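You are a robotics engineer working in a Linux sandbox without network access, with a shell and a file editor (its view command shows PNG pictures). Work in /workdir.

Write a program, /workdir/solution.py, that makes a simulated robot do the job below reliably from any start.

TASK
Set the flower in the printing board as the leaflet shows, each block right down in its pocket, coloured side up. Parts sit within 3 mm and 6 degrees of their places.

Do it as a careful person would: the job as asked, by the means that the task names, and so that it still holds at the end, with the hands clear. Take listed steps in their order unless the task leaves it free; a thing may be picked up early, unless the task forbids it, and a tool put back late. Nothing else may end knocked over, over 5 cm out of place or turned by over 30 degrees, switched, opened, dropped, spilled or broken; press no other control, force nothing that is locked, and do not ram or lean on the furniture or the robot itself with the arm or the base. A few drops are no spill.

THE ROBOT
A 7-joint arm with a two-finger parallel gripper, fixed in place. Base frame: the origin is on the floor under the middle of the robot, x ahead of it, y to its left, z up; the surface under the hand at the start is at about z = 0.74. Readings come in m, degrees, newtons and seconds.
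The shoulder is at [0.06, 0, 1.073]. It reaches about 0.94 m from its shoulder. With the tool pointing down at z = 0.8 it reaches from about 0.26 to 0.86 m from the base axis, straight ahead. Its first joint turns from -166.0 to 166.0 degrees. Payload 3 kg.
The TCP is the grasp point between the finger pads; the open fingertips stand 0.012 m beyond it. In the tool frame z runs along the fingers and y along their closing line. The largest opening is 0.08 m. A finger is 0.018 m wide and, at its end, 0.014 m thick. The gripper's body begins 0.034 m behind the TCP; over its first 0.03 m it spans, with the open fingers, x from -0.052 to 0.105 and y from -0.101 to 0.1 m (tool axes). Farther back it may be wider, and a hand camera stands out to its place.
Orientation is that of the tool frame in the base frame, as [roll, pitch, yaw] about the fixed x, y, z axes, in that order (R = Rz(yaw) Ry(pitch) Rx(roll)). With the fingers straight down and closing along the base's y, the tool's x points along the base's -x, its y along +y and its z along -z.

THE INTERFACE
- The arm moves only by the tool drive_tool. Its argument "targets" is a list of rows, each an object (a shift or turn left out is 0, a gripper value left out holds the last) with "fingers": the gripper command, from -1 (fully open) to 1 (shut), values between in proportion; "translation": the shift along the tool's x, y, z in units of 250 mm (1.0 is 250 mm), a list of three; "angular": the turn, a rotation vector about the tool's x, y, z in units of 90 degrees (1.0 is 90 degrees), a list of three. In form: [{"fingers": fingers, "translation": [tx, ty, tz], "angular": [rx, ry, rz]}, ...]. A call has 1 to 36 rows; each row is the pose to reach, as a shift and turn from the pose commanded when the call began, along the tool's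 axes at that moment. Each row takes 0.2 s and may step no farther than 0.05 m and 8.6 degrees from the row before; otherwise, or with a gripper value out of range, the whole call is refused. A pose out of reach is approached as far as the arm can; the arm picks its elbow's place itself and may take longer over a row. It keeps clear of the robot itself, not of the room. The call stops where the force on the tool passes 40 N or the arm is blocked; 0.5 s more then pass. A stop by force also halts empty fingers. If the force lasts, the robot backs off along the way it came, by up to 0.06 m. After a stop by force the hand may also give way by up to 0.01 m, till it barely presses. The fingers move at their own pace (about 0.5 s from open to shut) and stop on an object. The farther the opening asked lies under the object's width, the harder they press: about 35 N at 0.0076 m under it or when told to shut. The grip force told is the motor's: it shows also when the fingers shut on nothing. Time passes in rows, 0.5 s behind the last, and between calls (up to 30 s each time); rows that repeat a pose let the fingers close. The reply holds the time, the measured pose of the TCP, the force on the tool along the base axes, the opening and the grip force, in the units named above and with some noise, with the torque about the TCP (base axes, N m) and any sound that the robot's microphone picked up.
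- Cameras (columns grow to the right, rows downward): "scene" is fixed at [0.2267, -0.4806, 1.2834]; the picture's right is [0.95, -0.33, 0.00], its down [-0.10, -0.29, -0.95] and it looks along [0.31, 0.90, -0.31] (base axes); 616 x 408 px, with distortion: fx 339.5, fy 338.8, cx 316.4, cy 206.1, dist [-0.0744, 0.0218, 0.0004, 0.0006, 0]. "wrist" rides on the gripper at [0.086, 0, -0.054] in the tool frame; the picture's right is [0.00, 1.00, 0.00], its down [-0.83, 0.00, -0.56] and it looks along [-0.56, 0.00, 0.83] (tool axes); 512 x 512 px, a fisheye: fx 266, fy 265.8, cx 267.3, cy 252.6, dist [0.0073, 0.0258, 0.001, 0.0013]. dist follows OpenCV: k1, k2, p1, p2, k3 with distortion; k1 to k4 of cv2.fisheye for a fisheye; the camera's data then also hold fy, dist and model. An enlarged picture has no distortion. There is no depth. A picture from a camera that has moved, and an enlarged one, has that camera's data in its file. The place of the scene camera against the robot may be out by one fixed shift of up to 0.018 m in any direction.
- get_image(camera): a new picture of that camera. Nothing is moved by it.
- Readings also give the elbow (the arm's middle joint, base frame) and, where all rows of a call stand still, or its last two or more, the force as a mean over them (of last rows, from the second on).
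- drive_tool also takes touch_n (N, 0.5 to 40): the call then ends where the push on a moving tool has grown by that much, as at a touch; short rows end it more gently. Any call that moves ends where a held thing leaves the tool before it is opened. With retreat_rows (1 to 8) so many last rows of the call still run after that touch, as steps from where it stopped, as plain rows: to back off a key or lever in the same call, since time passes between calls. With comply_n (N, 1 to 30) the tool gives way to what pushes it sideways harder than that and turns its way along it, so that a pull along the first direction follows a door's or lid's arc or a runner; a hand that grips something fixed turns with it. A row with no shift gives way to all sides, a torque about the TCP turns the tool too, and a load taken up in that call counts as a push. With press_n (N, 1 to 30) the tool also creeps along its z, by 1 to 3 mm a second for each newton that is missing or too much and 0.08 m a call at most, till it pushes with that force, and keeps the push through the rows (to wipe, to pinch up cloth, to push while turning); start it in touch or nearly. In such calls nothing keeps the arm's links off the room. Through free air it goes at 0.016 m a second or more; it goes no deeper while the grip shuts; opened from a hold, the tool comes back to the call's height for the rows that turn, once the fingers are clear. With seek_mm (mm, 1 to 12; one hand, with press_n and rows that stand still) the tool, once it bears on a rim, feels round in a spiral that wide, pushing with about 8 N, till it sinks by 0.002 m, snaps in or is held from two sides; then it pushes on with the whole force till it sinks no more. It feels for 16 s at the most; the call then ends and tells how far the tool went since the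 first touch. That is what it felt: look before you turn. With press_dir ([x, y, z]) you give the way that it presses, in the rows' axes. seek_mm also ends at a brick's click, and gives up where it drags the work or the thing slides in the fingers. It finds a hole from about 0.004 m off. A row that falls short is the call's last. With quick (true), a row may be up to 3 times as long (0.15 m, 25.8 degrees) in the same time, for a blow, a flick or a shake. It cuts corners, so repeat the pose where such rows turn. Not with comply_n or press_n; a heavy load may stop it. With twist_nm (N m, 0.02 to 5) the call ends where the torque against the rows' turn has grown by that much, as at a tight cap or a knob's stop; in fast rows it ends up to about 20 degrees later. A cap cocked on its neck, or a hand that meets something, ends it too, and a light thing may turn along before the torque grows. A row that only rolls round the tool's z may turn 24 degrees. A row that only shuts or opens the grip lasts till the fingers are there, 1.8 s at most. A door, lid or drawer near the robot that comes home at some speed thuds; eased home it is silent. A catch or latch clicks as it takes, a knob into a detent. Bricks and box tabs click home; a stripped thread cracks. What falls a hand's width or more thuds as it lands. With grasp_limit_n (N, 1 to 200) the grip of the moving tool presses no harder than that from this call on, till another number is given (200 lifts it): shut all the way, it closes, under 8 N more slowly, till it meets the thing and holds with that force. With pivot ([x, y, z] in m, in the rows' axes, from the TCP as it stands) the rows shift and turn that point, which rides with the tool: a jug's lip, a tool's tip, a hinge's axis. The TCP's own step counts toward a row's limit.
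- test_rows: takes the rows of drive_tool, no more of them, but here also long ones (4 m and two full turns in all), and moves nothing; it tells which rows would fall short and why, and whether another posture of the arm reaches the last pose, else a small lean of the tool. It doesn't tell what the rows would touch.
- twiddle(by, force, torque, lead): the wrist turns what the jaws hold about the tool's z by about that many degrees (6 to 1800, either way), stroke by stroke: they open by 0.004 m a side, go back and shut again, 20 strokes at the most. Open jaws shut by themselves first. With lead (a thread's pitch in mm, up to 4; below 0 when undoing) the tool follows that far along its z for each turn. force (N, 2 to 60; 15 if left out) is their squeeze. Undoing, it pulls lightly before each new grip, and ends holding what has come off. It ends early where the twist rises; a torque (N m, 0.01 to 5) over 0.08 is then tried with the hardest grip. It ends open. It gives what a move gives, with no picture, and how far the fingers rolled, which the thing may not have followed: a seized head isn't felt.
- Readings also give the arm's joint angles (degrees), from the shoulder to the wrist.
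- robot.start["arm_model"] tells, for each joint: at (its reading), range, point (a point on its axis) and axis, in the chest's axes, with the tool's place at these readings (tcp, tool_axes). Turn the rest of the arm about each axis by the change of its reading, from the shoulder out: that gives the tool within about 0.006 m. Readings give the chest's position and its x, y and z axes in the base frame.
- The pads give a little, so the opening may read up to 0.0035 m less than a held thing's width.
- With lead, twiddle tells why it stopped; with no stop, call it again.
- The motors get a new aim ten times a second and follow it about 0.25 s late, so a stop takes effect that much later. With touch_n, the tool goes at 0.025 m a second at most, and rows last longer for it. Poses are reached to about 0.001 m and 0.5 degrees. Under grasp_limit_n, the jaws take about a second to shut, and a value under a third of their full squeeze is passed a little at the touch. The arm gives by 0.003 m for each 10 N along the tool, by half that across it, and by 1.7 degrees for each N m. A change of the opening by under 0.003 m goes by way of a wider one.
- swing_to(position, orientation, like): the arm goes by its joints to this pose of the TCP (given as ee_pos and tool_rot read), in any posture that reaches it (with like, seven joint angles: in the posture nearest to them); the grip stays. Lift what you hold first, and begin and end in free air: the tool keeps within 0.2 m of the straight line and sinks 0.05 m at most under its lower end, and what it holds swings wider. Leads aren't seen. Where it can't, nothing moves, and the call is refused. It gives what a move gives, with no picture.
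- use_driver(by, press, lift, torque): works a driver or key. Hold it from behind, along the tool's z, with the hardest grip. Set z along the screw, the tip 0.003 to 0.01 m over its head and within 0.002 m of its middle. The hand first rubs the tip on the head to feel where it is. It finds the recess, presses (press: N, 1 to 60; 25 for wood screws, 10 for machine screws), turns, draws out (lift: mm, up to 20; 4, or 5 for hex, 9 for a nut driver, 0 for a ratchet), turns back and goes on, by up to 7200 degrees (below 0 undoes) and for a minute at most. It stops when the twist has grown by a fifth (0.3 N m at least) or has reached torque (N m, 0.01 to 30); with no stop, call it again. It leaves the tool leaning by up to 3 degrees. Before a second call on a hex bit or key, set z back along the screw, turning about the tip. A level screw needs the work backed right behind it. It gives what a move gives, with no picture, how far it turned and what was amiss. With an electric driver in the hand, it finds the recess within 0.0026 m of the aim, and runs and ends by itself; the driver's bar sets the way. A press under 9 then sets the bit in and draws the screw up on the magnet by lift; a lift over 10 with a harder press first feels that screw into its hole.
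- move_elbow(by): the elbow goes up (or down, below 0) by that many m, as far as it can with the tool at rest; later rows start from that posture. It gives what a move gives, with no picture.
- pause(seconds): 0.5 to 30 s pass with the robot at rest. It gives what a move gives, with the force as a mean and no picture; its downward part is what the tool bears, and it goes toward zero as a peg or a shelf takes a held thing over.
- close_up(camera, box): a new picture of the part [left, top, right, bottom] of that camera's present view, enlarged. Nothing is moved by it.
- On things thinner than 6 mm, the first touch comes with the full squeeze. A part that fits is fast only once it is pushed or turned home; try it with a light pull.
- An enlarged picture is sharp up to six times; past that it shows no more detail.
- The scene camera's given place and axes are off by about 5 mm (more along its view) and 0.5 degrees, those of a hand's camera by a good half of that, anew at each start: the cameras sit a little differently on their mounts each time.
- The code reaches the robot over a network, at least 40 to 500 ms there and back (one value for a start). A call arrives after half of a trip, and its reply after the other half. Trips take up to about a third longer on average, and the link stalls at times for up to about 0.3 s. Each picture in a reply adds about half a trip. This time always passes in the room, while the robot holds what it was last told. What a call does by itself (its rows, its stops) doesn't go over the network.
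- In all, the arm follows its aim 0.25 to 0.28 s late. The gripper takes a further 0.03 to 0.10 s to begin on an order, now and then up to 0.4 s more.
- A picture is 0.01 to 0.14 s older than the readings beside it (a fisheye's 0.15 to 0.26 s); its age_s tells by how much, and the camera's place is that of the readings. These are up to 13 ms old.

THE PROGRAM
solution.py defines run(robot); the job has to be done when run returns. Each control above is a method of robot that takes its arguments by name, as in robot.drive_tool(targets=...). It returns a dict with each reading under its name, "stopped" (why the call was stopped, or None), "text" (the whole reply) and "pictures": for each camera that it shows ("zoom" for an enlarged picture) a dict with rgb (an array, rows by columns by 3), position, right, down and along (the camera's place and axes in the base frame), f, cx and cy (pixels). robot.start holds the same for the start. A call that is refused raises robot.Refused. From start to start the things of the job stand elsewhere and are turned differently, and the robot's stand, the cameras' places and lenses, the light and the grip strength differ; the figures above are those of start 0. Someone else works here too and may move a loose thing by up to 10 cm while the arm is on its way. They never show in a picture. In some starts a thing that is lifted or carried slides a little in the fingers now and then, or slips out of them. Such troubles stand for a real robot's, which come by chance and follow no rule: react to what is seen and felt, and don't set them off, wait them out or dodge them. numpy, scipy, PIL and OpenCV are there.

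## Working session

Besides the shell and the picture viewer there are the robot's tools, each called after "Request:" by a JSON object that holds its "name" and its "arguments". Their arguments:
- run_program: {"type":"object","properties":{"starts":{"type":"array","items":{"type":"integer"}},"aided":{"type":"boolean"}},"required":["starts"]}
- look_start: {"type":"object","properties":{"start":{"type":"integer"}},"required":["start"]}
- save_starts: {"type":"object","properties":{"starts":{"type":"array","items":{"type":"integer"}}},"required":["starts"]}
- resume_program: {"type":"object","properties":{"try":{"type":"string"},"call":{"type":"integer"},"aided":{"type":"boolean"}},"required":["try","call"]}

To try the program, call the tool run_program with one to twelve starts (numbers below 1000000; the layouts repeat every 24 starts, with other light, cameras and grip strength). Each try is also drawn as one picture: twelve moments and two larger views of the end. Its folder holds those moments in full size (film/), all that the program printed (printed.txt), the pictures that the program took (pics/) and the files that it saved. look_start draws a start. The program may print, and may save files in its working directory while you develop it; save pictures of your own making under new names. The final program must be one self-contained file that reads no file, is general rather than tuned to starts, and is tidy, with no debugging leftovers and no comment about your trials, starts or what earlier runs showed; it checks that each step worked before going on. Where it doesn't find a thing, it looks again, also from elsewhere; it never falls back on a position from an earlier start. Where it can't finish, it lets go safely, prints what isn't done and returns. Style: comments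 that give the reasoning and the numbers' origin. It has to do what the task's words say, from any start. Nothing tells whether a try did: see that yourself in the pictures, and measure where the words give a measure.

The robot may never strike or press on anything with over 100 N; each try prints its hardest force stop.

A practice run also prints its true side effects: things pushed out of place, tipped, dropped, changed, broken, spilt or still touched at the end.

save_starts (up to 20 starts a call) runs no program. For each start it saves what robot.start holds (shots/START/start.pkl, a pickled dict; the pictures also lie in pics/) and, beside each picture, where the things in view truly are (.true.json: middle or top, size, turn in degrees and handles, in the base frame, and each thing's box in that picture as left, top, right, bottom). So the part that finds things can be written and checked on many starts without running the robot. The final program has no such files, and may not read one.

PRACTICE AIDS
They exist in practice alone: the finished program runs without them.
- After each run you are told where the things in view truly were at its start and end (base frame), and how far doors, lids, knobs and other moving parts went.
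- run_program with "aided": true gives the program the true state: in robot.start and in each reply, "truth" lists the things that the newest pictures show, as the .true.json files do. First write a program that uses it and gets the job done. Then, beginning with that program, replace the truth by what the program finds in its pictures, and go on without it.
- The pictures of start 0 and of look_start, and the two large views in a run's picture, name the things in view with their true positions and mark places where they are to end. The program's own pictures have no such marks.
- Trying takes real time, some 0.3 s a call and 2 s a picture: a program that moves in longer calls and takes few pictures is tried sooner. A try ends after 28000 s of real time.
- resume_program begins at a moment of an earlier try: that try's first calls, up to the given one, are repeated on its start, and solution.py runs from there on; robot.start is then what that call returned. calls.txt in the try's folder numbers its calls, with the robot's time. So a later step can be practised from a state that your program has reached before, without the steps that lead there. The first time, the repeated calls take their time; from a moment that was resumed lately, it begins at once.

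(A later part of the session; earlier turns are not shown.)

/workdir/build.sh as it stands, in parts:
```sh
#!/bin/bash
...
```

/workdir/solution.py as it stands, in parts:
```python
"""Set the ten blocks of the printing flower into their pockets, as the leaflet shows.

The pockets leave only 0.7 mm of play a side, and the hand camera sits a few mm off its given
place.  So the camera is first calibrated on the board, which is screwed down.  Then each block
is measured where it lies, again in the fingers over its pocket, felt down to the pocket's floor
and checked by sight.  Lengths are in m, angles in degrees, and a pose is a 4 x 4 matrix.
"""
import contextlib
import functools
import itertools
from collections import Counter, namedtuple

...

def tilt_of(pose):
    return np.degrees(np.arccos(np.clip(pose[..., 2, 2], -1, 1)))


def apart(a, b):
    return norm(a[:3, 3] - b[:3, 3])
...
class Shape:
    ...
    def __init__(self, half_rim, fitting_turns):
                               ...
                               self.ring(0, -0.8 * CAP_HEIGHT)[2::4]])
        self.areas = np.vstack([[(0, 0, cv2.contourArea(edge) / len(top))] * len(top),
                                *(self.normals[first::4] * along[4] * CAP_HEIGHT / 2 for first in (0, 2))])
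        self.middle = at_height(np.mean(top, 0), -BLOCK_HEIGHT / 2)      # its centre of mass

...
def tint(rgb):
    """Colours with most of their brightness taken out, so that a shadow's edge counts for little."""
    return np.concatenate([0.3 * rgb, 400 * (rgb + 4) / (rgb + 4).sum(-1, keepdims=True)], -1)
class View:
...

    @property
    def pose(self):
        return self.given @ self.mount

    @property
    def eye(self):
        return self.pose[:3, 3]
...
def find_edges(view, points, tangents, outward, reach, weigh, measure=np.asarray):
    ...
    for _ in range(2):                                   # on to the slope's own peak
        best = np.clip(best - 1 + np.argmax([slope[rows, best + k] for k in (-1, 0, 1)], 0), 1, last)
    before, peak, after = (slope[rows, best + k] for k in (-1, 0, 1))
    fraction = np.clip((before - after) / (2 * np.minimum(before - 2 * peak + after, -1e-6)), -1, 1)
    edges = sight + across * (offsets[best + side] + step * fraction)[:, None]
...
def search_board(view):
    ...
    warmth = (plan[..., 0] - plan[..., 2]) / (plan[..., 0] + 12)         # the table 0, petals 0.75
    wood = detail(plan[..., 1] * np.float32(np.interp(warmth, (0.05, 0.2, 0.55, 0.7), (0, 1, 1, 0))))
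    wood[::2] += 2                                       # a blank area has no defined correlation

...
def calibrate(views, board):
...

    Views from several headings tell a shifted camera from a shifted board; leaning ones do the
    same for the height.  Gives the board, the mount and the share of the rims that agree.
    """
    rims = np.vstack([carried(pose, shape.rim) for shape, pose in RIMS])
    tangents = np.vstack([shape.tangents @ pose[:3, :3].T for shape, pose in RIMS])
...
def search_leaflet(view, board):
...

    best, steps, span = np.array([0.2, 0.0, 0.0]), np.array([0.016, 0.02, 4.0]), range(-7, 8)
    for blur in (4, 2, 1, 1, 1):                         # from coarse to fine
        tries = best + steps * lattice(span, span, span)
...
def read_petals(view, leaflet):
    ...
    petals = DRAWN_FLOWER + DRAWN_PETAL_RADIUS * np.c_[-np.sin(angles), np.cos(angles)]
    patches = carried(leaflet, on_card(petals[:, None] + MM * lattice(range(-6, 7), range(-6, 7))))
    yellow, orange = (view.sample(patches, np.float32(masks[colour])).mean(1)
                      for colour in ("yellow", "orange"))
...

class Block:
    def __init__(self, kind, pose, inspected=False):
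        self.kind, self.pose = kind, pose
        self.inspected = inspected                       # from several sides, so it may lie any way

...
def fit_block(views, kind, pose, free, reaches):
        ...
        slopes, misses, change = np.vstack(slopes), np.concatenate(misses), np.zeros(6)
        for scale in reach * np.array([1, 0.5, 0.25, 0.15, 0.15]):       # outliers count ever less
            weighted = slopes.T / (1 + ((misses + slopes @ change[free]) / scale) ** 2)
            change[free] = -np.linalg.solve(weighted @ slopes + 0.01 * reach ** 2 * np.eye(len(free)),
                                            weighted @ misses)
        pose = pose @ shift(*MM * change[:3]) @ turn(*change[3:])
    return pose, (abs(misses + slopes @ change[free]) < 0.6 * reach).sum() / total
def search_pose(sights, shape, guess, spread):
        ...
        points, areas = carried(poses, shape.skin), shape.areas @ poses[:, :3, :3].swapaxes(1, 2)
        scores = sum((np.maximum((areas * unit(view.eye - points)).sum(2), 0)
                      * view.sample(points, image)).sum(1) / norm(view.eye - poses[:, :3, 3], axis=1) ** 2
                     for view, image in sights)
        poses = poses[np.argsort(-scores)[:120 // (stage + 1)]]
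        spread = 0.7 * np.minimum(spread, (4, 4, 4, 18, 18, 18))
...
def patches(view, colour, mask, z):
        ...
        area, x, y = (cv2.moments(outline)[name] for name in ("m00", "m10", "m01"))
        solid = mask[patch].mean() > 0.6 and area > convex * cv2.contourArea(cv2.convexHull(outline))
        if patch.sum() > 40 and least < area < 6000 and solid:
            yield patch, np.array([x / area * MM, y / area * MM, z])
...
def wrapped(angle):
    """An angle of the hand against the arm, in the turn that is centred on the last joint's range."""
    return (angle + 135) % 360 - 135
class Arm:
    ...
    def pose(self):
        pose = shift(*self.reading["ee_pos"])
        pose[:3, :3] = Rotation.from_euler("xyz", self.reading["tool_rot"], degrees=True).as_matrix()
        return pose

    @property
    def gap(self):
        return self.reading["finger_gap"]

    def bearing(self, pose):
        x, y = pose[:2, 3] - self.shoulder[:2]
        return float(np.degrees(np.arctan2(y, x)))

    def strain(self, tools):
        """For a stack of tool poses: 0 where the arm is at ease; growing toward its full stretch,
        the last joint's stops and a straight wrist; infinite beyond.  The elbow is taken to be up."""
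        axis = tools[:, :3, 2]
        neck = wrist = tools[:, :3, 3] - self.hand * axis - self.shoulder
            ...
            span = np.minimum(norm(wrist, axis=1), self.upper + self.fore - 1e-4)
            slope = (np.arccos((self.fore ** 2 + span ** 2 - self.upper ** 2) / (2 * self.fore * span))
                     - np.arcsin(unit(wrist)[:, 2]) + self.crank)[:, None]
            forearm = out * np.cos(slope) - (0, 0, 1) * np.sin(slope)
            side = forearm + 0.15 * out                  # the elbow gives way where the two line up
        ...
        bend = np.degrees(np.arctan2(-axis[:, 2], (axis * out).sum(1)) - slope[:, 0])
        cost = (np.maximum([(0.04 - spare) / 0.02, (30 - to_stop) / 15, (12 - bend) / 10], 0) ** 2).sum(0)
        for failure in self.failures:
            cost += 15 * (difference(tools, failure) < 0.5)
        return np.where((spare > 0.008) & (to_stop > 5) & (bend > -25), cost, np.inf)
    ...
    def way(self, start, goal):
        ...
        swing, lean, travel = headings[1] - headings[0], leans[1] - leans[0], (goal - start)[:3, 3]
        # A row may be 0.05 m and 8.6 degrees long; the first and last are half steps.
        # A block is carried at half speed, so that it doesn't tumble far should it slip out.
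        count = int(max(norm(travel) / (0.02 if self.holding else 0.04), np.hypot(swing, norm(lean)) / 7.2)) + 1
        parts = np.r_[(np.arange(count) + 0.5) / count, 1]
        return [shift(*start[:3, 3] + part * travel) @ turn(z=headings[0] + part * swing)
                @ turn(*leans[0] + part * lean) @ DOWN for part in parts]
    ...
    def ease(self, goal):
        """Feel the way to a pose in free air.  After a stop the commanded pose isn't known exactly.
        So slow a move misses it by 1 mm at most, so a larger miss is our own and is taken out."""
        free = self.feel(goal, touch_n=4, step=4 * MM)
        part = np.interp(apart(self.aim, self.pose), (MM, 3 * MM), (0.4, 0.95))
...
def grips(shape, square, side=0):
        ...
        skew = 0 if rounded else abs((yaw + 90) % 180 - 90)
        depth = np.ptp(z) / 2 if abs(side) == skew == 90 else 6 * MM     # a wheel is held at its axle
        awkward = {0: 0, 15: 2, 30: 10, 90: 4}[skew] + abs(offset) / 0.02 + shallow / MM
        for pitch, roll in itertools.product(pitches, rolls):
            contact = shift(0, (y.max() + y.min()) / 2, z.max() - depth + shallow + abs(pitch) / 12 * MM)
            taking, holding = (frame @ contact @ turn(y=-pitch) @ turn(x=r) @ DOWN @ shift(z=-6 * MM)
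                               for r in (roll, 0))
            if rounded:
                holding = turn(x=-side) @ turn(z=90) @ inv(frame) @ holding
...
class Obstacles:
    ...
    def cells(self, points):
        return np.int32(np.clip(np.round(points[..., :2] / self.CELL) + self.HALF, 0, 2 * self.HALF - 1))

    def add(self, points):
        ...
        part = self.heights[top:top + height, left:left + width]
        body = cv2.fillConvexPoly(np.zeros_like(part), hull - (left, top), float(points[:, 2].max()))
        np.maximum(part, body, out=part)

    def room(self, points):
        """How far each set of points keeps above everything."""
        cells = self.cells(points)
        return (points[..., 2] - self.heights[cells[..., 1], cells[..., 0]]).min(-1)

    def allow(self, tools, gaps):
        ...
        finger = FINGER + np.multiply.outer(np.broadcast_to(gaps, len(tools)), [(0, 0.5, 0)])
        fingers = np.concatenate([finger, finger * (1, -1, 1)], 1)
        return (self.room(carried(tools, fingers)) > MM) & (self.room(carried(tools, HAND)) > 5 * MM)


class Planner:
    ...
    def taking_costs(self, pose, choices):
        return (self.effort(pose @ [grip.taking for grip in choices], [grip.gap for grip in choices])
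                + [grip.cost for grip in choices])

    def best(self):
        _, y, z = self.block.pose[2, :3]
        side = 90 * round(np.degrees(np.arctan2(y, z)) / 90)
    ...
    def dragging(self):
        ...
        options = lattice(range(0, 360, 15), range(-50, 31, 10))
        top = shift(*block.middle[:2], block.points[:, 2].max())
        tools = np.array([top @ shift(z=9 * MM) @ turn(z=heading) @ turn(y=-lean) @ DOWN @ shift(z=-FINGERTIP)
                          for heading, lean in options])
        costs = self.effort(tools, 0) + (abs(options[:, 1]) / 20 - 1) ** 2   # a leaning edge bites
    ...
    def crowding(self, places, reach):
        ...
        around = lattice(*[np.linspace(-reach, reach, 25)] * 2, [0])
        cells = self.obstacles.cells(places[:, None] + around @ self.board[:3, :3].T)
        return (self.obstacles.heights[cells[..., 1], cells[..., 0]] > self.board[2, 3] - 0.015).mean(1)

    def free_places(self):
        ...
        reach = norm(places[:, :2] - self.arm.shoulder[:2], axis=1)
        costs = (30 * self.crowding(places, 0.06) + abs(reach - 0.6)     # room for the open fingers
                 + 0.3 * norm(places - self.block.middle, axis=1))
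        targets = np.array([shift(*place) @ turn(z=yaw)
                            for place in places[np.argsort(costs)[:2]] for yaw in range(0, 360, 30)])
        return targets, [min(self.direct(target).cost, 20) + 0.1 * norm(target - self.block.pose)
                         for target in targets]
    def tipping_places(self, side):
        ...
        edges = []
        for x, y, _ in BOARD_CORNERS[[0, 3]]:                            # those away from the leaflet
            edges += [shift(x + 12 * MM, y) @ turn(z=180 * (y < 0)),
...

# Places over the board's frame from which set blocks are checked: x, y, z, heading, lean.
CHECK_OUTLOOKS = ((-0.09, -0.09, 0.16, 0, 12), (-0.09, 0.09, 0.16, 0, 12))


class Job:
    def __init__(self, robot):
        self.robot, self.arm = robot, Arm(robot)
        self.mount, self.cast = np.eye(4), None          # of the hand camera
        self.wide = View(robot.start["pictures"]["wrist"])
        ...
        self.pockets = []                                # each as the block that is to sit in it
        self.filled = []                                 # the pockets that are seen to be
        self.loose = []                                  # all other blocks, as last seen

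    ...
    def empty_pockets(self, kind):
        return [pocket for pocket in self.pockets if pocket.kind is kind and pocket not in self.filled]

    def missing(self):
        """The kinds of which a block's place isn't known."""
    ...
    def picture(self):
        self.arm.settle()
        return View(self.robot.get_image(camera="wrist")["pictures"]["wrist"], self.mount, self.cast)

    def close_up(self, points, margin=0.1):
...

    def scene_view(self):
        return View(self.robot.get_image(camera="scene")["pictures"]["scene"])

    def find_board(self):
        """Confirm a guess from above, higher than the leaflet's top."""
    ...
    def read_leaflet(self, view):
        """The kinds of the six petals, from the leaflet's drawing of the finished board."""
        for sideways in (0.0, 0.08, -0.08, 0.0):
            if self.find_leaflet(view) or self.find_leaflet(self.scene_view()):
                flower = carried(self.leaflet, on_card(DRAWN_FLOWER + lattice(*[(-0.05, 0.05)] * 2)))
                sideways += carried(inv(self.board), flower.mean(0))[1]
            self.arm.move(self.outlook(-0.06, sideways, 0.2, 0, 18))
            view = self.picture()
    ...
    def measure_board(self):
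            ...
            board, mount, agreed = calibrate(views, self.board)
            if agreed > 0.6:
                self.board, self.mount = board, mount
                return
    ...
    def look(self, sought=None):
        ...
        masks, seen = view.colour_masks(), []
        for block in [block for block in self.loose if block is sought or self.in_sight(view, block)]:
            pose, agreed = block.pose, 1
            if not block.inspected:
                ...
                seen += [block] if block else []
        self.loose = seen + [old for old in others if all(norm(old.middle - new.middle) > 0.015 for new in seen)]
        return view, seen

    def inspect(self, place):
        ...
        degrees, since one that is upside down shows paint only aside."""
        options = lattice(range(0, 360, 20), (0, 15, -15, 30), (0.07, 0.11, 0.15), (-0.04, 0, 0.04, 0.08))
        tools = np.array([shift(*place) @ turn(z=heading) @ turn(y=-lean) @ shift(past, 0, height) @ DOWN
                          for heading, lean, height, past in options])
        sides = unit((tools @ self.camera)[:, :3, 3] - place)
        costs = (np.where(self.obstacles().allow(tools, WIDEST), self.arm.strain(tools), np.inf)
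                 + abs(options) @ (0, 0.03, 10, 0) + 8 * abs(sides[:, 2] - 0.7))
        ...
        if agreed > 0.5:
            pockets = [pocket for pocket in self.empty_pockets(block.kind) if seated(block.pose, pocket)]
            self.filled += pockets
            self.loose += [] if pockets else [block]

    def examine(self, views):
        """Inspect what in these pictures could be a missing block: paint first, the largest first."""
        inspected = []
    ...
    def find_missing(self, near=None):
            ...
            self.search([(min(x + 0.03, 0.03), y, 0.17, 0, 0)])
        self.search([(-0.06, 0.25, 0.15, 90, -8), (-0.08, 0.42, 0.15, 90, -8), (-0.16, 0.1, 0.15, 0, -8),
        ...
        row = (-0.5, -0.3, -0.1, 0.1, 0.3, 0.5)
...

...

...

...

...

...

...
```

```bash
cd /workdir && cat > dev/tidy1.py <<'EOF'
import sys; sys.path.insert(0,'/workdir/dev')
from ed import *
span('10','"""Set the ten','import contextlib','''"""Set the ten blocks of the printing flower into their pockets, as the leaflet shows.

The leaflet's drawing tells which petal has which colour.  The pockets leave only 0.7 mm of play a
side, and the hand camera sits a few mm off its given place.  So the camera is first calibrated on
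the board, which is screwed down.  Then each block is measured where it lies, again in the fingers
over its pocket, felt down to the pocket's floor and checked by sight.  One that has been moved,
has slipped out or doesn't sit right is searched for, stood up if need be, and taken anew.

Lengths are in m, angles in degrees, and a pose is a 4 x 4 matrix.
"""
''')

# kit
sub('20','''        self.areas = np.vstack([[(0, 0, cv2.contourArea(edge) / len(top))] * len(top),
                                *(self.normals[first::4] * along[4] * CAP_HEIGHT / 2 for first in (0, 2))])
''','''        wall = self.normals * along[4] * CAP_HEIGHT / 2
        self.areas = np.vstack([[(0, 0, cv2.contourArea(edge) / len(top))] * len(top),
                                wall[::4], wall[2::4]])
''')

# view
sub('30','"""Colours with most of their brightness taken out, so that a shadow\'s edge counts for little."""',
    '"""Colours with most of the brightness taken out, so a shadow\'s edge counts for little."""')
sub('30','''        best = np.clip(best - 1 + np.argmax([slope[rows, best + k] for k in (-1, 0, 1)], 0), 1, last)
''','''        uphill = np.argmax([slope[rows, best + k] for k in (-1, 0, 1)], 0) - 1
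        best = np.clip(best + uphill, 1, last)
''')
sub('30','''    before, peak, after = (slope[rows, best + k] for k in (-1, 0, 1))
''','''    before, peak, after = (slope[rows, best + k] for k in (-1, 0, 1))    # a parabola through these
''')

# board
sub('40','''    wood = detail(plan[..., 1] * np.float32(np.interp(warmth, (0.05, 0.2, 0.55, 0.7), (0, 1, 1, 0))))
''','''    wooden = np.float32(np.interp(warmth, (0.05, 0.2, 0.55, 0.7), (0, 1, 1, 0)))
    wood = detail(plan[..., 1] * wooden)
''')
sub('40','''    Views from several headings tell a shifted camera from a shifted board; leaning ones do the
    same for the height.  Gives the board, the mount and the share of the rims that agree.
''','''    Views from several headings tell a shifted camera from a shifted board; leaning ones do the
    same for the height.  Gives the board, the mount and the share of the rims that agree within
    about half the play.
''')
sub('40','''    best, steps, span = np.array([0.2, 0.0, 0.0]), np.array([0.016, 0.02, 4.0]), range(-7, 8)
''','''    # The first round covers all from the board's far edge to 0.23 m behind it.
    best, steps, span = np.array([0.2, 0.0, 0.0]), np.array([0.016, 0.02, 4.0]), range(-7, 8)
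''')
sub('40','''    patches = carried(leaflet, on_card(petals[:, None] + MM * lattice(range(-6, 7), range(-6, 7))))
    yellow, orange = (view.sample(patches, np.float32(masks[colour])).mean(1)''','''    squares = carried(leaflet, on_card(petals[:, None] + MM * lattice(range(-6, 7), range(-6, 7))))
    yellow, orange = (view.sample(squares, np.float32(masks[colour])).mean(1)''')

# blocks
sub('50','''class Block:
    def''','''class Block:
    """A block as it was seen, or as it is to sit in a pocket."""

    def''')
sub('50','''        for scale in reach * np.array([1, 0.5, 0.25, 0.15, 0.15]):       # outliers count ever less
            weighted = slopes.T / (1 + ((misses + slopes @ change[free]) / scale) ** 2)
            change[free] = -np.linalg.solve(weighted @ slopes + 0.01 * reach ** 2 * np.eye(len(free)),
                                            weighted @ misses)
''','''        damping = 0.01 * reach ** 2 * np.eye(len(free))
        for scale in reach * np.array([1, 0.5, 0.25, 0.15, 0.15]):       # outliers count ever less
            weighted = slopes.T / (1 + ((misses + slopes @ change[free]) / scale) ** 2)
            change[free] = -np.linalg.solve(weighted @ slopes + damping, weighted @ misses)
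''')
sub('50','''        scores = sum((np.maximum((areas * unit(view.eye - points)).sum(2), 0)
                      * view.sample(points, image)).sum(1) / norm(view.eye - poses[:, :3, 3], axis=1) ** 2
                     for view, image in sights)
''','''        scores = np.zeros(len(poses))
        for view, image in sights:                       # each piece counts as large as it appears
            facing = np.maximum((areas * unit(view.eye - points)).sum(2), 0)
            distance = norm(view.eye - poses[:, :3, 3], axis=1)
            scores += (facing * view.sample(points, image)).sum(1) / distance ** 2
''')
sub('50','''        solid = mask[patch].mean() > 0.6 and area > convex * cv2.contourArea(cv2.convexHull(outline))
''','''        hull = cv2.contourArea(cv2.convexHull(outline))
        solid = mask[patch].mean() > 0.6 and area > convex * hull
''')

# arm
sub('60','"""An angle of the hand against the arm, in the turn that is centred on the last joint\'s range."""',
    '"""The hand\'s angle against the arm, within half a turn of the last joint\'s middle at 45."""')
sub('60','''        pose = shift(*self.reading["ee_pos"])
        pose[:3, :3] = Rotation.from_euler("xyz", self.reading["tool_rot"], degrees=True).as_matrix()
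        return pose
''','''        roll, pitch, yaw = self.reading["tool_rot"]
        return shift(*self.reading["ee_pos"]) @ turn(z=yaw) @ turn(y=pitch) @ turn(x=roll)
''')
sub('60','''
    @property
    def holding(self):
        """The motor's force shows on nothing too; the narrowest block is 14 mm wide."""
        return self.gap > 6 * MM and self.reading["grip_force"] > 3
''','')
sub('60','''        return self.reading["finger_gap"]
''','''        return self.reading["finger_gap"]

    @property
    def holding(self):
        """The motor's force shows on nothing too; the narrowest block is 14 mm wide."""
        return self.gap > 6 * MM and self.reading["grip_force"] > 3
''')
sub('60','''        """For a stack of tool poses: 0 where the arm is at ease; growing toward its full stretch,
        the last joint's stops and a straight wrist; infinite beyond.  The elbow is taken to be up."""
''','''        """For a stack of tool poses, with the elbow up: 0 where the arm is at ease; growing toward
        its full stretch, the last joint's stops and a straight wrist; infinite beyond."""
''')
sub('60','''            slope = (np.arccos((self.fore ** 2 + span ** 2 - self.upper ** 2) / (2 * self.fore * span))
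                     - np.arcsin(unit(wrist)[:, 2]) + self.crank)[:, None]
''','''            cosine = (self.fore ** 2 + span ** 2 - self.upper ** 2) / (2 * self.fore * span)
            slope = (np.arccos(cosine) - np.arcsin(unit(wrist)[:, 2]) + self.crank)[:, None]
''')
sub('60','''        cost = (np.maximum([(0.04 - spare) / 0.02, (30 - to_stop) / 15, (12 - bend) / 10], 0) ** 2).sum(0)
        for failure in self.failures:
''','''        excess = np.maximum([(0.04 - spare) / 0.02, (30 - to_stop) / 15, (12 - bend) / 10], 0)
        cost = (excess ** 2).sum(0)
        for failure in self.failures:                    # so that another way is tried next
''')
sub('60','''        # A row may be 0.05 m and 8.6 degrees long; the first and last are half steps.
        # A block is carried at half speed, so that it doesn't tumble far should it slip out.
        count = int(max(norm(travel) / (0.02 if self.holding else 0.04), np.hypot(swing, norm(lean)) / 7.2)) + 1
        parts = np.r_[(np.arange(count) + 0.5) / count, 1]
''','''        # A row may be 0.05 m and 8.6 degrees long.  A block is carried at half speed, so that it
        # doesn't tumble far should it slip out.
        stride = 0.02 if self.holding else 0.04
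        count = int(max(norm(travel) / stride, np.hypot(swing, norm(lean)) / 7.2)) + 1
        parts = np.r_[(np.arange(count) + 0.5) / count, 1]               # half steps at the ends
''')
sub('60','''        """Feel the way to a pose in free air.  After a stop the commanded pose isn't known exactly.
        So slow a move misses it by 1 mm at most, so a larger miss is our own and is taken out."""
''','''        """Feel the way to a pose in free air.  So slow a move follows its command within 1 mm; a
        larger miss is in our record of the command, which stops leave unsure, and is taken out."""
''')

# plan
sub('70','''        depth = np.ptp(z) / 2 if abs(side) == skew == 90 else 6 * MM     # a wheel is held at its axle
        awkward = {0: 0, 15: 2, 30: 10, 90: 4}[skew] + abs(offset) / 0.02 + shallow / MM
        for pitch, roll in itertools.product(pitches, rolls):
            contact = shift(0, (y.max() + y.min()) / 2, z.max() - depth + shallow + abs(pitch) / 12 * MM)
            taking, holding = (frame @ contact @ turn(y=-pitch) @ turn(x=r) @ DOWN @ shift(z=-6 * MM)
                               for r in (roll, 0))
''','''        wheel = abs(side) == skew == 90                  # the disc on its edge is held at its axle
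        level = z.max() - (np.ptp(z) / 2 if wheel else 6 * MM) + shallow
        awkward = {0: 0, 15: 2, 30: 10, 90: 4}[skew] + abs(offset) / 0.02 + shallow / MM
        for pitch, roll in itertools.product(pitches, rolls):
            dip = abs(pitch) / 12 * MM                   # of a pitched finger's corner
            contact = frame @ shift(0, (y.max() + y.min()) / 2, level + dip) @ turn(y=-pitch)
            taking, holding = (contact @ turn(x=r) @ DOWN @ shift(z=-6 * MM) for r in (roll, 0))
''')
sub('70','''        return np.int32(np.clip(np.round(points[..., :2] / self.CELL) + self.HALF, 0, 2 * self.HALF - 1))
''','''        cells = np.round(points[..., :2] / self.CELL) + self.HALF
        return np.int32(np.clip(cells, 0, 2 * self.HALF - 1))
''')
sub('70','''        body = cv2.fillConvexPoly(np.zeros_like(part), hull - (left, top), float(points[:, 2].max()))
        np.maximum(part, body, out=part)

    def room(self, points):
        """How far each set of points keeps above everything."""
        cells = self.cells(points)
        return (points[..., 2] - self.heights[cells[..., 1], cells[..., 0]]).min(-1)
''','''        body = np.zeros_like(part)
        cv2.fillConvexPoly(body, hull - (left, top), float(points[:, 2].max()))
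        np.maximum(part, body, out=part)

    def under(self, points):
        cells = self.cells(points)
        return self.heights[cells[..., 1], cells[..., 0]]

    def room(self, points):
        """How far each set of points keeps above everything."""
        return (points[..., 2] - self.under(points)).min(-1)
''')
sub('70','''        fingers = np.concatenate([finger, finger * (1, -1, 1)], 1)
        return (self.room(carried(tools, fingers)) > MM) & (self.room(carried(tools, HAND)) > 5 * MM)
''','''        fingers = carried(tools, np.concatenate([finger, finger * (1, -1, 1)], 1))
        return (self.room(fingers) > MM) & (self.room(carried(tools, HAND)) > 5 * MM)
''')
sub('70','''        return (self.effort(pose @ [grip.taking for grip in choices], [grip.gap for grip in choices])
                + [grip.cost for grip in choices])

    def best(self):
''','''        taking, _, _, gaps, costs = zip(*choices)
        return self.effort(pose @ taking, gaps) + costs

    def best(self):
        """Straight to a pocket if that is easy enough, or else a step toward it."""
''')
sub('70','''        top = shift(*block.middle[:2], block.points[:, 2].max())
        tools = np.array([top @ shift(z=9 * MM) @ turn(z=heading) @ turn(y=-lean) @ DOWN @ shift(z=-FINGERTIP)
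''','''        above = shift(*block.middle[:2], block.points[:, 2].max() + 9 * MM)
        tools = np.array([above @ turn(z=heading) @ turn(y=-lean) @ DOWN @ shift(z=-FINGERTIP)
''')
sub('70','''        cells = self.obstacles.cells(places[:, None] + around @ self.board[:3, :3].T)
        return (self.obstacles.heights[cells[..., 1], cells[..., 0]] > self.board[2, 3] - 0.015).mean(1)
''','''        heights = self.obstacles.under(places[:, None] + around @ self.board[:3, :3].T)
        return (heights > self.board[2, 3] - BOARD_THICKNESS + 5 * MM).mean(1)
''')
sub('70','''        costs = (30 * self.crowding(places, 0.06) + abs(reach - 0.6)     # room for the open fingers
                 + 0.3 * norm(places - self.block.middle, axis=1))
        targets = np.array([shift(*place) @ turn(z=yaw)
                            for place in places[np.argsort(costs)[:2]] for yaw in range(0, 360, 30)])
''','''        # Room for the open fingers counts most, then the middle of the arm's reach, then nearness.
        costs = (30 * self.crowding(places, 0.06) + abs(reach - 0.6)
                 + 0.3 * norm(places - self.block.middle, axis=1))
        targets = np.array([shift(*place) @ turn(z=yaw) for place in places[np.argsort(costs)[:2]]
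                            for yaw in range(0, 360, 30)])
''')
sub('70','''        for x, y, _ in BOARD_CORNERS[[0, 3]]:                            # those away from the leaflet''',
'''        for x, y, _ in BOARD_CORNERS[[0, 3]]:            # those away from the leaflet''')

# job
sub('80','''        return [pocket for pocket in self.pockets if pocket.kind is kind and pocket not in self.filled]
''','''        return [pocket for pocket in self.pockets
                if pocket.kind is kind and pocket not in self.filled]
''')
sub('80','''        self.filled = []                                 # the pockets that are seen to be
''','''        self.filled = []                                 # the pockets in which it is seen to sit
''')
sub('80','''        return View(self.robot.get_image(camera="wrist")["pictures"]["wrist"], self.mount, self.cast)
''','''        reply = self.robot.get_image(camera="wrist")
        return View(reply["pictures"]["wrist"], self.mount, self.cast)

    def scene_view(self):
        return View(self.robot.get_image(camera="scene")["pictures"]["scene"])
''')
sub('80','''    def scene_view(self):
        return View(self.robot.get_image(camera="scene")["pictures"]["scene"])

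    def find_board''','''    def find_board''')
sub('80','''        for sideways in (0.0, 0.08, -0.08, 0.0):
            if self.find_leaflet(view) or self.find_leaflet(self.scene_view()):
                flower = carried(self.leaflet, on_card(DRAWN_FLOWER + lattice(*[(-0.05, 0.05)] * 2)))
                sideways += carried(inv(self.board), flower.mean(0))[1]
''','''        flower = on_card(DRAWN_FLOWER + lattice(*[(-0.05, 0.05)] * 2))
        for sideways in (0.0, 0.08, -0.08, 0.0):
            if self.find_leaflet(view) or self.find_leaflet(self.scene_view()):
                sideways += carried(inv(self.board) @ self.leaflet, flower.mean(0))[1]
''')
sub('80','''                flower = carried(self.leaflet, on_card(DRAWN_FLOWER + lattice(*[(-0.05, 0.05)] * 2)))
                petals = read_petals(self.close_up(flower), self.leaflet)
''','''                petals = read_petals(self.close_up(carried(self.leaflet, flower)), self.leaflet)
''')
sub('80','''            if agreed > 0.6:
                self.board, self.mount''','''            if agreed > 0.6:                             # about 0.95 where nothing hides the rims
                self.board, self.mount''')
sub('80','''        for block in [block for block in self.loose if block is sought or self.in_sight(view, block)]:
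''','''        expected = [block for block in self.loose if block is sought or self.in_sight(view, block)]
        for block in expected:
''')
sub('80','''        self.loose = seen + [old for old in others if all(norm(old.middle - new.middle) > 0.015 for new in seen)]
''','''        # No two blocks' middles come closer than the stalk is wide, so such a pair is one block.
        self.loose = seen + [old for old in others
                             if all(norm(old.middle - new.middle) > 0.015 for new in seen)]
''')
sub('80','''        options = lattice(range(0, 360, 20), (0, 15, -15, 30), (0.07, 0.11, 0.15), (-0.04, 0, 0.04, 0.08))
        tools = np.array([shift(*place) @ turn(z=heading) @ turn(y=-lean) @ shift(past, 0, height) @ DOWN
                          for heading, lean, height, past in options])
''','''        options = lattice(range(0, 360, 20), (0, 15, -15, 30), (0.07, 0.11, 0.15),
                          (-0.04, 0, 0.04, 0.08))
        tools = shift(*place) @ [turn(z=heading) @ turn(y=-lean) @ shift(past, 0, height) @ DOWN
                                 for heading, lean, height, past in options]
''')
sub('80','''            pockets = [pocket for pocket in self.empty_pockets(block.kind) if seated(block.pose, pocket)]
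''','''            pockets = [pocket for pocket in self.empty_pockets(block.kind)
                       if seated(block.pose, pocket)]
''')
sub('80','"""Inspect what in these pictures could be a missing block: paint first, the largest first."""',
    '"""Inspect what in these pictures could be a missing block, the largest paint first."""')
sub('80','''        self.search([(-0.06, 0.25, 0.15, 90, -8), (-0.08, 0.42, 0.15, 90, -8), (-0.16, 0.1, 0.15, 0, -8),
                     (-0.16, -0.1, 0.15, 0, -8), (-0.06, -0.25, 0.15, -90, -8),
                     (-0.08, -0.42, 0.15, -90, -8), (-0.02, 0, 0.17, 0, 10)])
        row = (-0.5, -0.3, -0.1, 0.1, 0.3, 0.5)
        self.search([(-0.02, y, 0.18, 0, 15) for y in row] + [(-0.1, -y, 0.18, 150, 0) for y in row])
''','''        self.search(FIRST_ROUND)
        self.search(SECOND_ROUND)
''')
sub('80','''# Places over the board's frame from which set blocks are checked: x, y, z, heading, lean.
CHECK_OUTLOOKS = ((-0.09, -0.09, 0.16, 0, 12), (-0.09, 0.09, 0.16, 0, 12))
''','''# Outlooks are tool poses over the board's frame: x, y, z, heading, lean.  From this height a
# picture holds the whole board, or about 0.3 m of the table.
CHECK_OUTLOOKS = [(-0.09, -0.09, 0.16, 0, 12), (-0.09, 0.09, 0.16, 0, 12)]
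FIRST_ROUND = [(-0.06, 0.25, 0.15, 90, -8), (-0.08, 0.42, 0.15, 90, -8),        # left of the board
               (-0.16, 0.1, 0.15, 0, -8), (-0.16, -0.1, 0.15, 0, -8),           # in front
               (-0.06, -0.25, 0.15, -90, -8), (-0.08, -0.42, 0.15, -90, -8),    # right
               (-0.02, 0, 0.17, 0, 10)]                                         # on it and behind
SECOND_ROUND = ([(-0.02, y, 0.18, 0, 15) for y in np.linspace(-0.5, 0.5, 6)]
                + [(-0.1, y, 0.18, 150, 0) for y in np.linspace(0.5, -0.5, 6)])
''')
sub('80','''class Job:
    def''','''class Job:
    """What is known of the table, and the steps that look at it and work on it."""

    def''')
sub('80','''        for tool in sorted(tools, key=lambda tool: apart(tool, self.arm.aim)):
            self.travel(tool, WIDEST)
            views.append(self.close_up(np.vstack([pocket.points for pocket in pockets]), margin=0.05))
''','''        points = np.vstack([pocket.points for pocket in pockets])
        for tool in sorted(tools, key=lambda tool: apart(tool, self.arm.aim)):
            self.travel(tool, WIDEST)
            views.append(self.close_up(points, margin=0.05))
''')
sub('80','''            table = [[self.planner(block, [pocket]).best() for pocket in pockets] for block in blocks]
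''','''            table = [[self.planner(block, [pocket]).best() for pocket in pockets]
                     for block in blocks]
''')
sub('80','"""The block\'s pose in the tool\'s frame, as it may have slid; None if it isn\'t seen there."""',
    '"""The block\'s pose in the tool\'s frame, as it may have slid; None if it isn\'t there."""')
sub('80','''        self.arm.feel(shift(z=self.table - self.arm.aim[2, 3]) @ self.arm.aim, touch_n=2, step=2 * MM)
        self.let_go(self.arm.gap + SETTLING)

    def drag(self, plan):
        arm, tool = self.arm, plan.block.pose @ plan.grip.taking
        arm.set_gap(0)
        if not (arm.feel(tool, touch_n=2) and arm.feel(shift(z=-0.02) @ tool, touch_n=2, step=2 * MM)):
            step = (plan.target - plan.block.pose)[:3, 3]
            arm.press([shift(*part * step) @ arm.aim for part in np.linspace(0, 1, 11)], 5, touch_n=15)
''','''        arm = self.arm
        arm.feel(shift(z=self.table - arm.aim[2, 3]) @ arm.aim, touch_n=2, step=2 * MM)
        self.let_go(arm.gap + SETTLING)

    def drag(self, plan):
        """Touch the block with shut fingers and draw it along; the pads outgrip the table."""
        arm, tool = self.arm, plan.block.pose @ plan.grip.taking
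        arm.set_gap(0)
        lower = shift(z=-0.02) @ tool
        if not (arm.feel(tool, touch_n=2) and arm.feel(lower, touch_n=2, step=2 * MM)):
            step = (plan.target - plan.block.pose)[:3, 3]
            stroke = [shift(*part * step) @ arm.aim for part in np.linspace(0, 1, 11)]
            arm.press(stroke, 5, touch_n=15)
''')
sub('80','''        left = [pocket.kind.name for pocket in self.pockets if pocket not in self.filled]
        print(f"Not done: {trouble}. Still to be set: {', '.join(left) if self.pockets else 'all blocks'}.")
''','''        left = ", ".join(pocket.kind.name for pocket in self.pockets if pocket not in self.filled)
        print(f"Not done: {trouble}. Still to be set: {left if self.pockets else 'all blocks'}.")
''')
sub('80','''    def prepare(self):
''','''    def prepare(self):
        """Find out where everything is and where each block is to go."""
''')
sub('80','''    def work(self):
''','''    def work(self):
        """Fill the pockets in the leaflet's order, till all are seen to be right at once."""
''')
sub('80','''            if tries[kind] > kind.count + 20:
''','''            if tries[kind] > kind.count + 20:            # to right a block takes up to five moves
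''')
sub('80','''            if not plan:                                 # look at everything afresh, once''','''            if not plan:                                 # look at everything afresh''')
sub('90','''    except (GiveUp, robot.Refused) as trouble:
''','''    except Exception as trouble:                         # whatever it is, leave the table safe
''')
EOF
python3 dev/tidy1.py && ./build.sh final && awk 'length>100{print FNR": "$0}' solution.py
```

```text
1474 solution.py
```

```bash
cd /workdir && cat > dev/tidy2.py <<'EOF'
import sys; sys.path.insert(0,'/workdir/dev')
from ed import *
sub('80','# to right a block takes up to five moves','# standing a block up takes several moves')
sub('80','Touch the block with shut fingers and draw it along; the pads outgrip the table.','Feel for the block with shut fingers and draw it along under a light push.')
sub('80',"# No two blocks' middles come closer than the stalk is wide, so such a pair is one block.","# Even side by side, two blocks' middles are over 15 mm apart; a closer pair is one block.")
span('80','    def move_block(self, plan):','    def prepare(self):','''    def deliver(self, plan):
        """Bring the held block to its target.  In any case the fingers are empty afterwards."""
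        inserted = self.carry(plan) and plan.pocket and self.insert(plan)
        if not self.arm.holding:
            print(f"The {plan.block.kind.name} has slipped out of the fingers.")
        if inserted:
            self.let_go(plan.grip.width + RELEASE)
            self.check([plan.pocket])
        elif self.arm.holding:
            if plan.pocket:                              # back to the table, for a new grip
                print("   NOT INSERTED")  #DBG
                planner = self.planner(plan.block, [plan.pocket])
                self.carry(planner.parking(plan.grip, *planner.free_places()))
            self.set_down()

    def move_block(self, plan):
        """Carry a plan out, and find where the block is afterwards."""
        self.loose.remove(plan.block)
        if not plan.grip.width:
            self.drag(plan)
        elif self.take(plan):
            self.deliver(plan)
        if plan.block.kind in self.missing():
            self.find_missing(near=self.arm.aim[:3, 3])

''')
sub('80','raise GiveUp(f"a {kind.name} doesn\'t go into its pocket")','raise GiveUp(f"the {kind.name} doesn\'t go into its pocket")')
EOF
python3 dev/tidy2.py && ./build.sh final && awk 'length>100{print FNR": "$0}' solution.py; cat dev/t11.py; cat dev/t22.py; cat dev/rl.py
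```

```text
1481 solution.py
from rl import *
def job(n,st):
    class R: start=pickle.load(open('../shots/%d/start.pkl'%st,'rb'))
    r=Run(n,st); j=Job(R); j.board,j.leaflet,j.camera,j.pockets=r.board,r.leaflet,r.camera,r.pockets
    j.loose=truth(st)
    for b in j.loose: b.pose[2,3]=r.board[2,3]+.003
    return j
if __name__=='__main__':
  for n,st in ALL:
    j=job(n,st); a=j.arm
    print(st,'shoulder',a.shoulder,'board',j.board[:2,3],round(yaw_of(j.board)),len(j.loose),np.sort([norm(b.middle[:2]-a.shoulder[:2]) for b in j.loose]), 'pockets',max(norm(b.middle[:2]-a.shoulder[:2]) for b in j.pockets).round(2))
  print(a.upper,a.fore,a.hand,a.offset,np.degrees(a.crank))
  for n,st in ((10,4),(10,11)):
    j=job(n,st); a=j.arm
    for b in j.loose:
        pl=j.planner(b,j.empty_pockets(b.kind)); p=pl.best(); d=b.middle[:2]-a.shoulder[:2]
        print(st,b.kind.name,b.middle,carried(inv(j.board),b.middle),round(norm(d),3),round((yaw_of(b.pose)-np.degrees(np.arctan2(d[1],d[0]))+90)%180-90),round(p.cost,1),bool(p.pocket))
from t11 import *
def show(j,b):
    j.loose=[x for x in j.loose if norm(x.middle-b.middle)>.04]+[b]
    t=time.time(); p=j.planner(b,j.empty_pockets(b.kind)).best(); j.loose.remove(b)
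    if np.isinf(p.cost): print('none'); return
    e=lambda T: np.round(Rotation.from_matrix((T@DOWN)[:3,:3]).as_euler('ZYX',degrees=True))
    print(b.kind.name,round(p.cost,1),'w',round(p.grip.width,3),'take',e(b.pose@p.grip.taking),'->',carried(inv(j.board),p.target[:3,3]),'tilt',round(tilt_of(p.target)),'tool',e(p.target@p.grip.holding) if p.grip.width else 'drag',round(time.time()-t,1),'s')
j=job(9,2)
show(j,Block(CENTRE,shift(.596,-.132,.76)@turn(x=180),True))
show(j,Block(CENTRE,shift(.55,.12,.74)@turn(z=40)@turn(x=180),True))
show(j,Block(CENTRE,shift(.552,.011,.751)@turn(x=-142),True))
for yaw in (0,45,90,135,180,270): show(j,Block(CENTRE,shift(.55,.12,.759)@turn(z=yaw)@turn(x=90),True))
show(j,Block(CENTRE,shift(.552,.003,.759)@turn(x=90),True))
show(j,Block(CENTRE,shift(.537,-.012,.759)@turn(z=90)@turn(x=90),True))
j=job(10,9)
show(j,Block(YELLOW,shift(.827,-.241,.74)@turn(z=-90)@turn(x=180),True))
show(j,Block(YELLOW,shift(.819,-.261,.752)@turn(z=-88)@turn(x=-90),True))
show(j,Block(LEAVES,shift(.827,-.241,.74)@turn(z=-90)@turn(x=180),True))
show(j,Block(STALK,shift(.827,-.241,.74)@turn(z=-90)@turn(x=180),True))
show(j,Block(STALK,shift(.627,.041,.74)@turn(z=-90)@turn(x=180),True))
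from vis import *
KS=[CENTRE,YELLOW,ORANGE,YELLOW,ORANGE,YELLOW,ORANGE,STALK,LEAVES,LEAVES]
class Run:
    def __init__(s,n,start='*'):
        s.dir=glob.glob('/workdir/runs/%03d_start%s/'%(n,start))[0]
        s.board,s.mount,s.cast,s.leaflet,s.camera=pickle.load(open(s.dir+'cal.pkl','rb'))
        ks=list(KS)
        for l in open(s.dir+'printed.txt'):
            if l.startswith('petals'): ks[1:7]=[YELLOW if c=='yellow' else ORANGE for c in eval(l[7:])]
        s.pockets=[Block(k,s.board@p@shift(z=15*MM)) for k,(_,p) in zip(ks,RIMS)]
    def files(s,cam): return sorted((f[:-4] for f in glob.glob(s.dir+'pics/*_%s.png'%cam)),key=lambda f:int(f.split('/')[-1].split('_')[0]))
    def view(s,f):
        v=View(load(f if '/' in f else s.dir+'pics/'+f),s.mount,s.cast); v.tool=v.given@inv(s.camera); v.name=f.split('/')[-1]; return v
def draw(v,kind,pose,img=None,col=(0,255,255)):
    img=np.uint8(np.clip(v.rgb*1.2,0,255)).copy() if img is None else img
    pts,_,_=cap_border(kind.shape,carried(inv(pose),v.eye))
    for u in v.pixels(carried(pose,pts)): cv2.circle(img,tuple(np.int32(u*16)),12,col,-1,cv2.LINE_AA,4)
    return img
def maskimg(v):
    m=v.colour_masks(); img=np.uint8(v.rgb.mean(2,keepdims=True).repeat(3,2)*0.6)
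    for c,col in dict(brown=(200,0,200),orange=(255,90,0),yellow=(255,255,0),green=(0,220,0)).items(): img[m[c]]=col
    return img
def rgb8(v): return np.uint8(np.clip(v.rgb,0,255))
def truth(st):
    out={}
    for cam in ('scene','wrist'):
        for t in json.load(open('/workdir/shots/%d/pics/000_%s.true.json'%(st,cam)))['things']:
            k=[k for k in KINDS if t['name']==k.name+' block']
            if k: out[tuple(t['centre'])]=Block(k[0],shift(*t['centre'][:2],.763)@turn(z=t['yaw']+(180 if k[0].shape is PETAL else 0)))
    return list(out.values())
def survey_views(r):
    out=[]
    for f in r.files('wrist'):
        v=r.view(f)
        if v.tool[2,3]<0.83: break
        if v.tool[2,3]<0.95: out.append(v)
    return out
ALL=[(8,5)]+[(9,s) for s in range(4)]+[(10,s) for s in (4,6,7,8,9,10,11)]
def sights_of(r,f):
    data,names,place=pickle.load(open(f,'rb')); out=[]
    for rgb,given,focal,middle,img in data:
        v=View(dict(rgb=rgb,right=given[:3,0],down=given[:3,1],along=given[:3,2],position=given[:3,3],f=focal[0],fy=focal[1],cx=middle[0],cy=middle[1]),r.mount,np.ones(3)); out.append((v,img))
    return out,[k for k in KINDS if k.name in names],place
def inspections(r): return sorted(glob.glob(r.dir+'inspect*.pkl'),key=lambda f:int(f.split('inspect')[-1][:-4]))
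```

```bash
cd /workdir/dev && cat > eq.py <<'EOF'
import importlib.util,pickle,glob,json,numpy as np,io,contextlib,ast
def mod(p,n):
    s=importlib.util.spec_from_file_location(n,p); m=importlib.util.module_from_spec(s); s.loader.exec_module(m); return m
A=mod('solution_v4_dev.py','a'); B=mod('../solution.py','b')
def results(M,st,d):
    out=[]
    class R: start=pickle.load(open('../shots/%d/start.pkl'%(st%24),'rb'))
    j=M.Job(R); out.append(j.arm.pose)
    out.append(M.search_board(M.View(R.start['pictures']['scene']))[1])
    j.board,j.mount,j.cast,j.leaflet,j.camera=pickle.load(open(d+'cal.pkl','rb'))
    ks=[M.CENTRE]+[M.YELLOW,M.ORANGE]*3+[M.STALK,M.LEAVES,M.LEAVES]
    j.pockets=[M.Block(k,j.board@p@M.shift(z=.015)) for k,(_,p) in zip(ks,M.RIMS)]
    bl={}
    for cam in ('scene','wrist'):
        for t in json.load(open('/workdir/shots/%d/pics/000_%s.true.json'%(st%24,cam)))['things']:
            k=[k for k in M.KINDS if t['name']==k.name+' block']
            if k: bl[tuple(t['centre'])]=M.Block(k[0],M.shift(*t['centre'][:2],.763)@M.turn(z=t['yaw']))
    j.loose=list(bl.values())
    for i,b in enumerate(j.loose):
        if i%3==1: b.pose=b.pose@M.shift(z=-.010)@M.turn(x=90)
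        if i%4==2: b.pose=b.pose@M.shift(z=-.023)@M.turn(x=180)
        pl=j.planner(b,j.empty_pockets(b.kind))
        for p in (pl.best(),pl.dragging()):
            if np.isfinite(p.cost): out+= [np.array(p.cost),p.target,p.grip.taking]
    out.append(np.array(j.arm.way(j.arm.aim,j.outlook(0,.3,.15,90,-8))))
    for f in glob.glob(d+'inspect*.pkl')[:2]:
        data,names,place=pickle.load(open(f,'rb')); s=[]
        for rgb,given,focal,middle,img in data:
            s.append((M.View(dict(rgb=rgb,right=given[:3,0],down=given[:3,1],along=given[:3,2],position=given[:3,3],f=focal[0],fy=focal[1],cx=middle[0],cy=middle[1]),j.mount,np.ones(3)),img))
        k=[k for k in M.KINDS if k.name in names][0]
        with contextlib.redirect_stdout(io.StringIO()): b,a=M.lying_block(s,k,place,j.board[2,3]-np.array([.02,.008,0]))
        out+=[b.pose,np.array(a)]
    return out
for st in (76,131,78):
    d='/workdir/runs/022_start%d/'%st
    a,b=results(A,st,d),results(B,st,d)
    print(st,len(a),len(b),max(np.abs(x-y).max() for x,y in zip(a,b)))
# unused names
src=open('../solution.py').read(); tree=ast.parse(src)
import re
defs=[n.name for n in ast.walk(tree) if isinstance(n,(ast.FunctionDef,ast.ClassDef))]+[t.id for n in tree.body if isinstance(n,ast.Assign) for t in ast.walk(n.targets[0]) if isinstance(t,ast.Name)]+[(a.asname or a.name) for n in tree.body if isinstance(n,(ast.Import,ast.ImportFrom)) for a in n.names]
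print('unused',[d for d in defs if len(re.findall(r'\b%s\b'%d,src))<2])
import symtable,builtins
def walk(t):
    for s in t.get_symbols():
        if s.is_global() and s.is_referenced() and not hasattr(B,s.get_name()) and not hasattr(builtins,s.get_name()): print('undefined',s.get_name(),t.get_name())
    for c in t.get_children(): walk(c)
walk(symtable.symtable(src,'s','exec'))
EOF
python3 eq.py
```

```text
76 65 65 0.0
131 65 65 1.1102230246251565e-16
78 65 65 0.0
unused ['tilt_of']
undefined angle top
undefined side top
undefined y top
```

```bash
cd /workdir && python3 - <<'EOF'
import sys; sys.path.insert(0,'/workdir/dev')
from ed import *
t='''def tilt_of(pose):
    return np.degrees(np.arccos(np.clip(pose[..., 2, 2], -1, 1)))


'''
sub('10',t,'')
s=open('dev/test_fumble.py').read()
open('dev/test_fumble.py','w').write('\n\n'+t+s.lstrip('\n'))
EOF
./build.sh && (cat dev/test_fumble.py; echo "SEED, FUMBLES = 1, (1, 1, 0, 1, 1)") >> solution.py
```

```text
1508 solution.py
```

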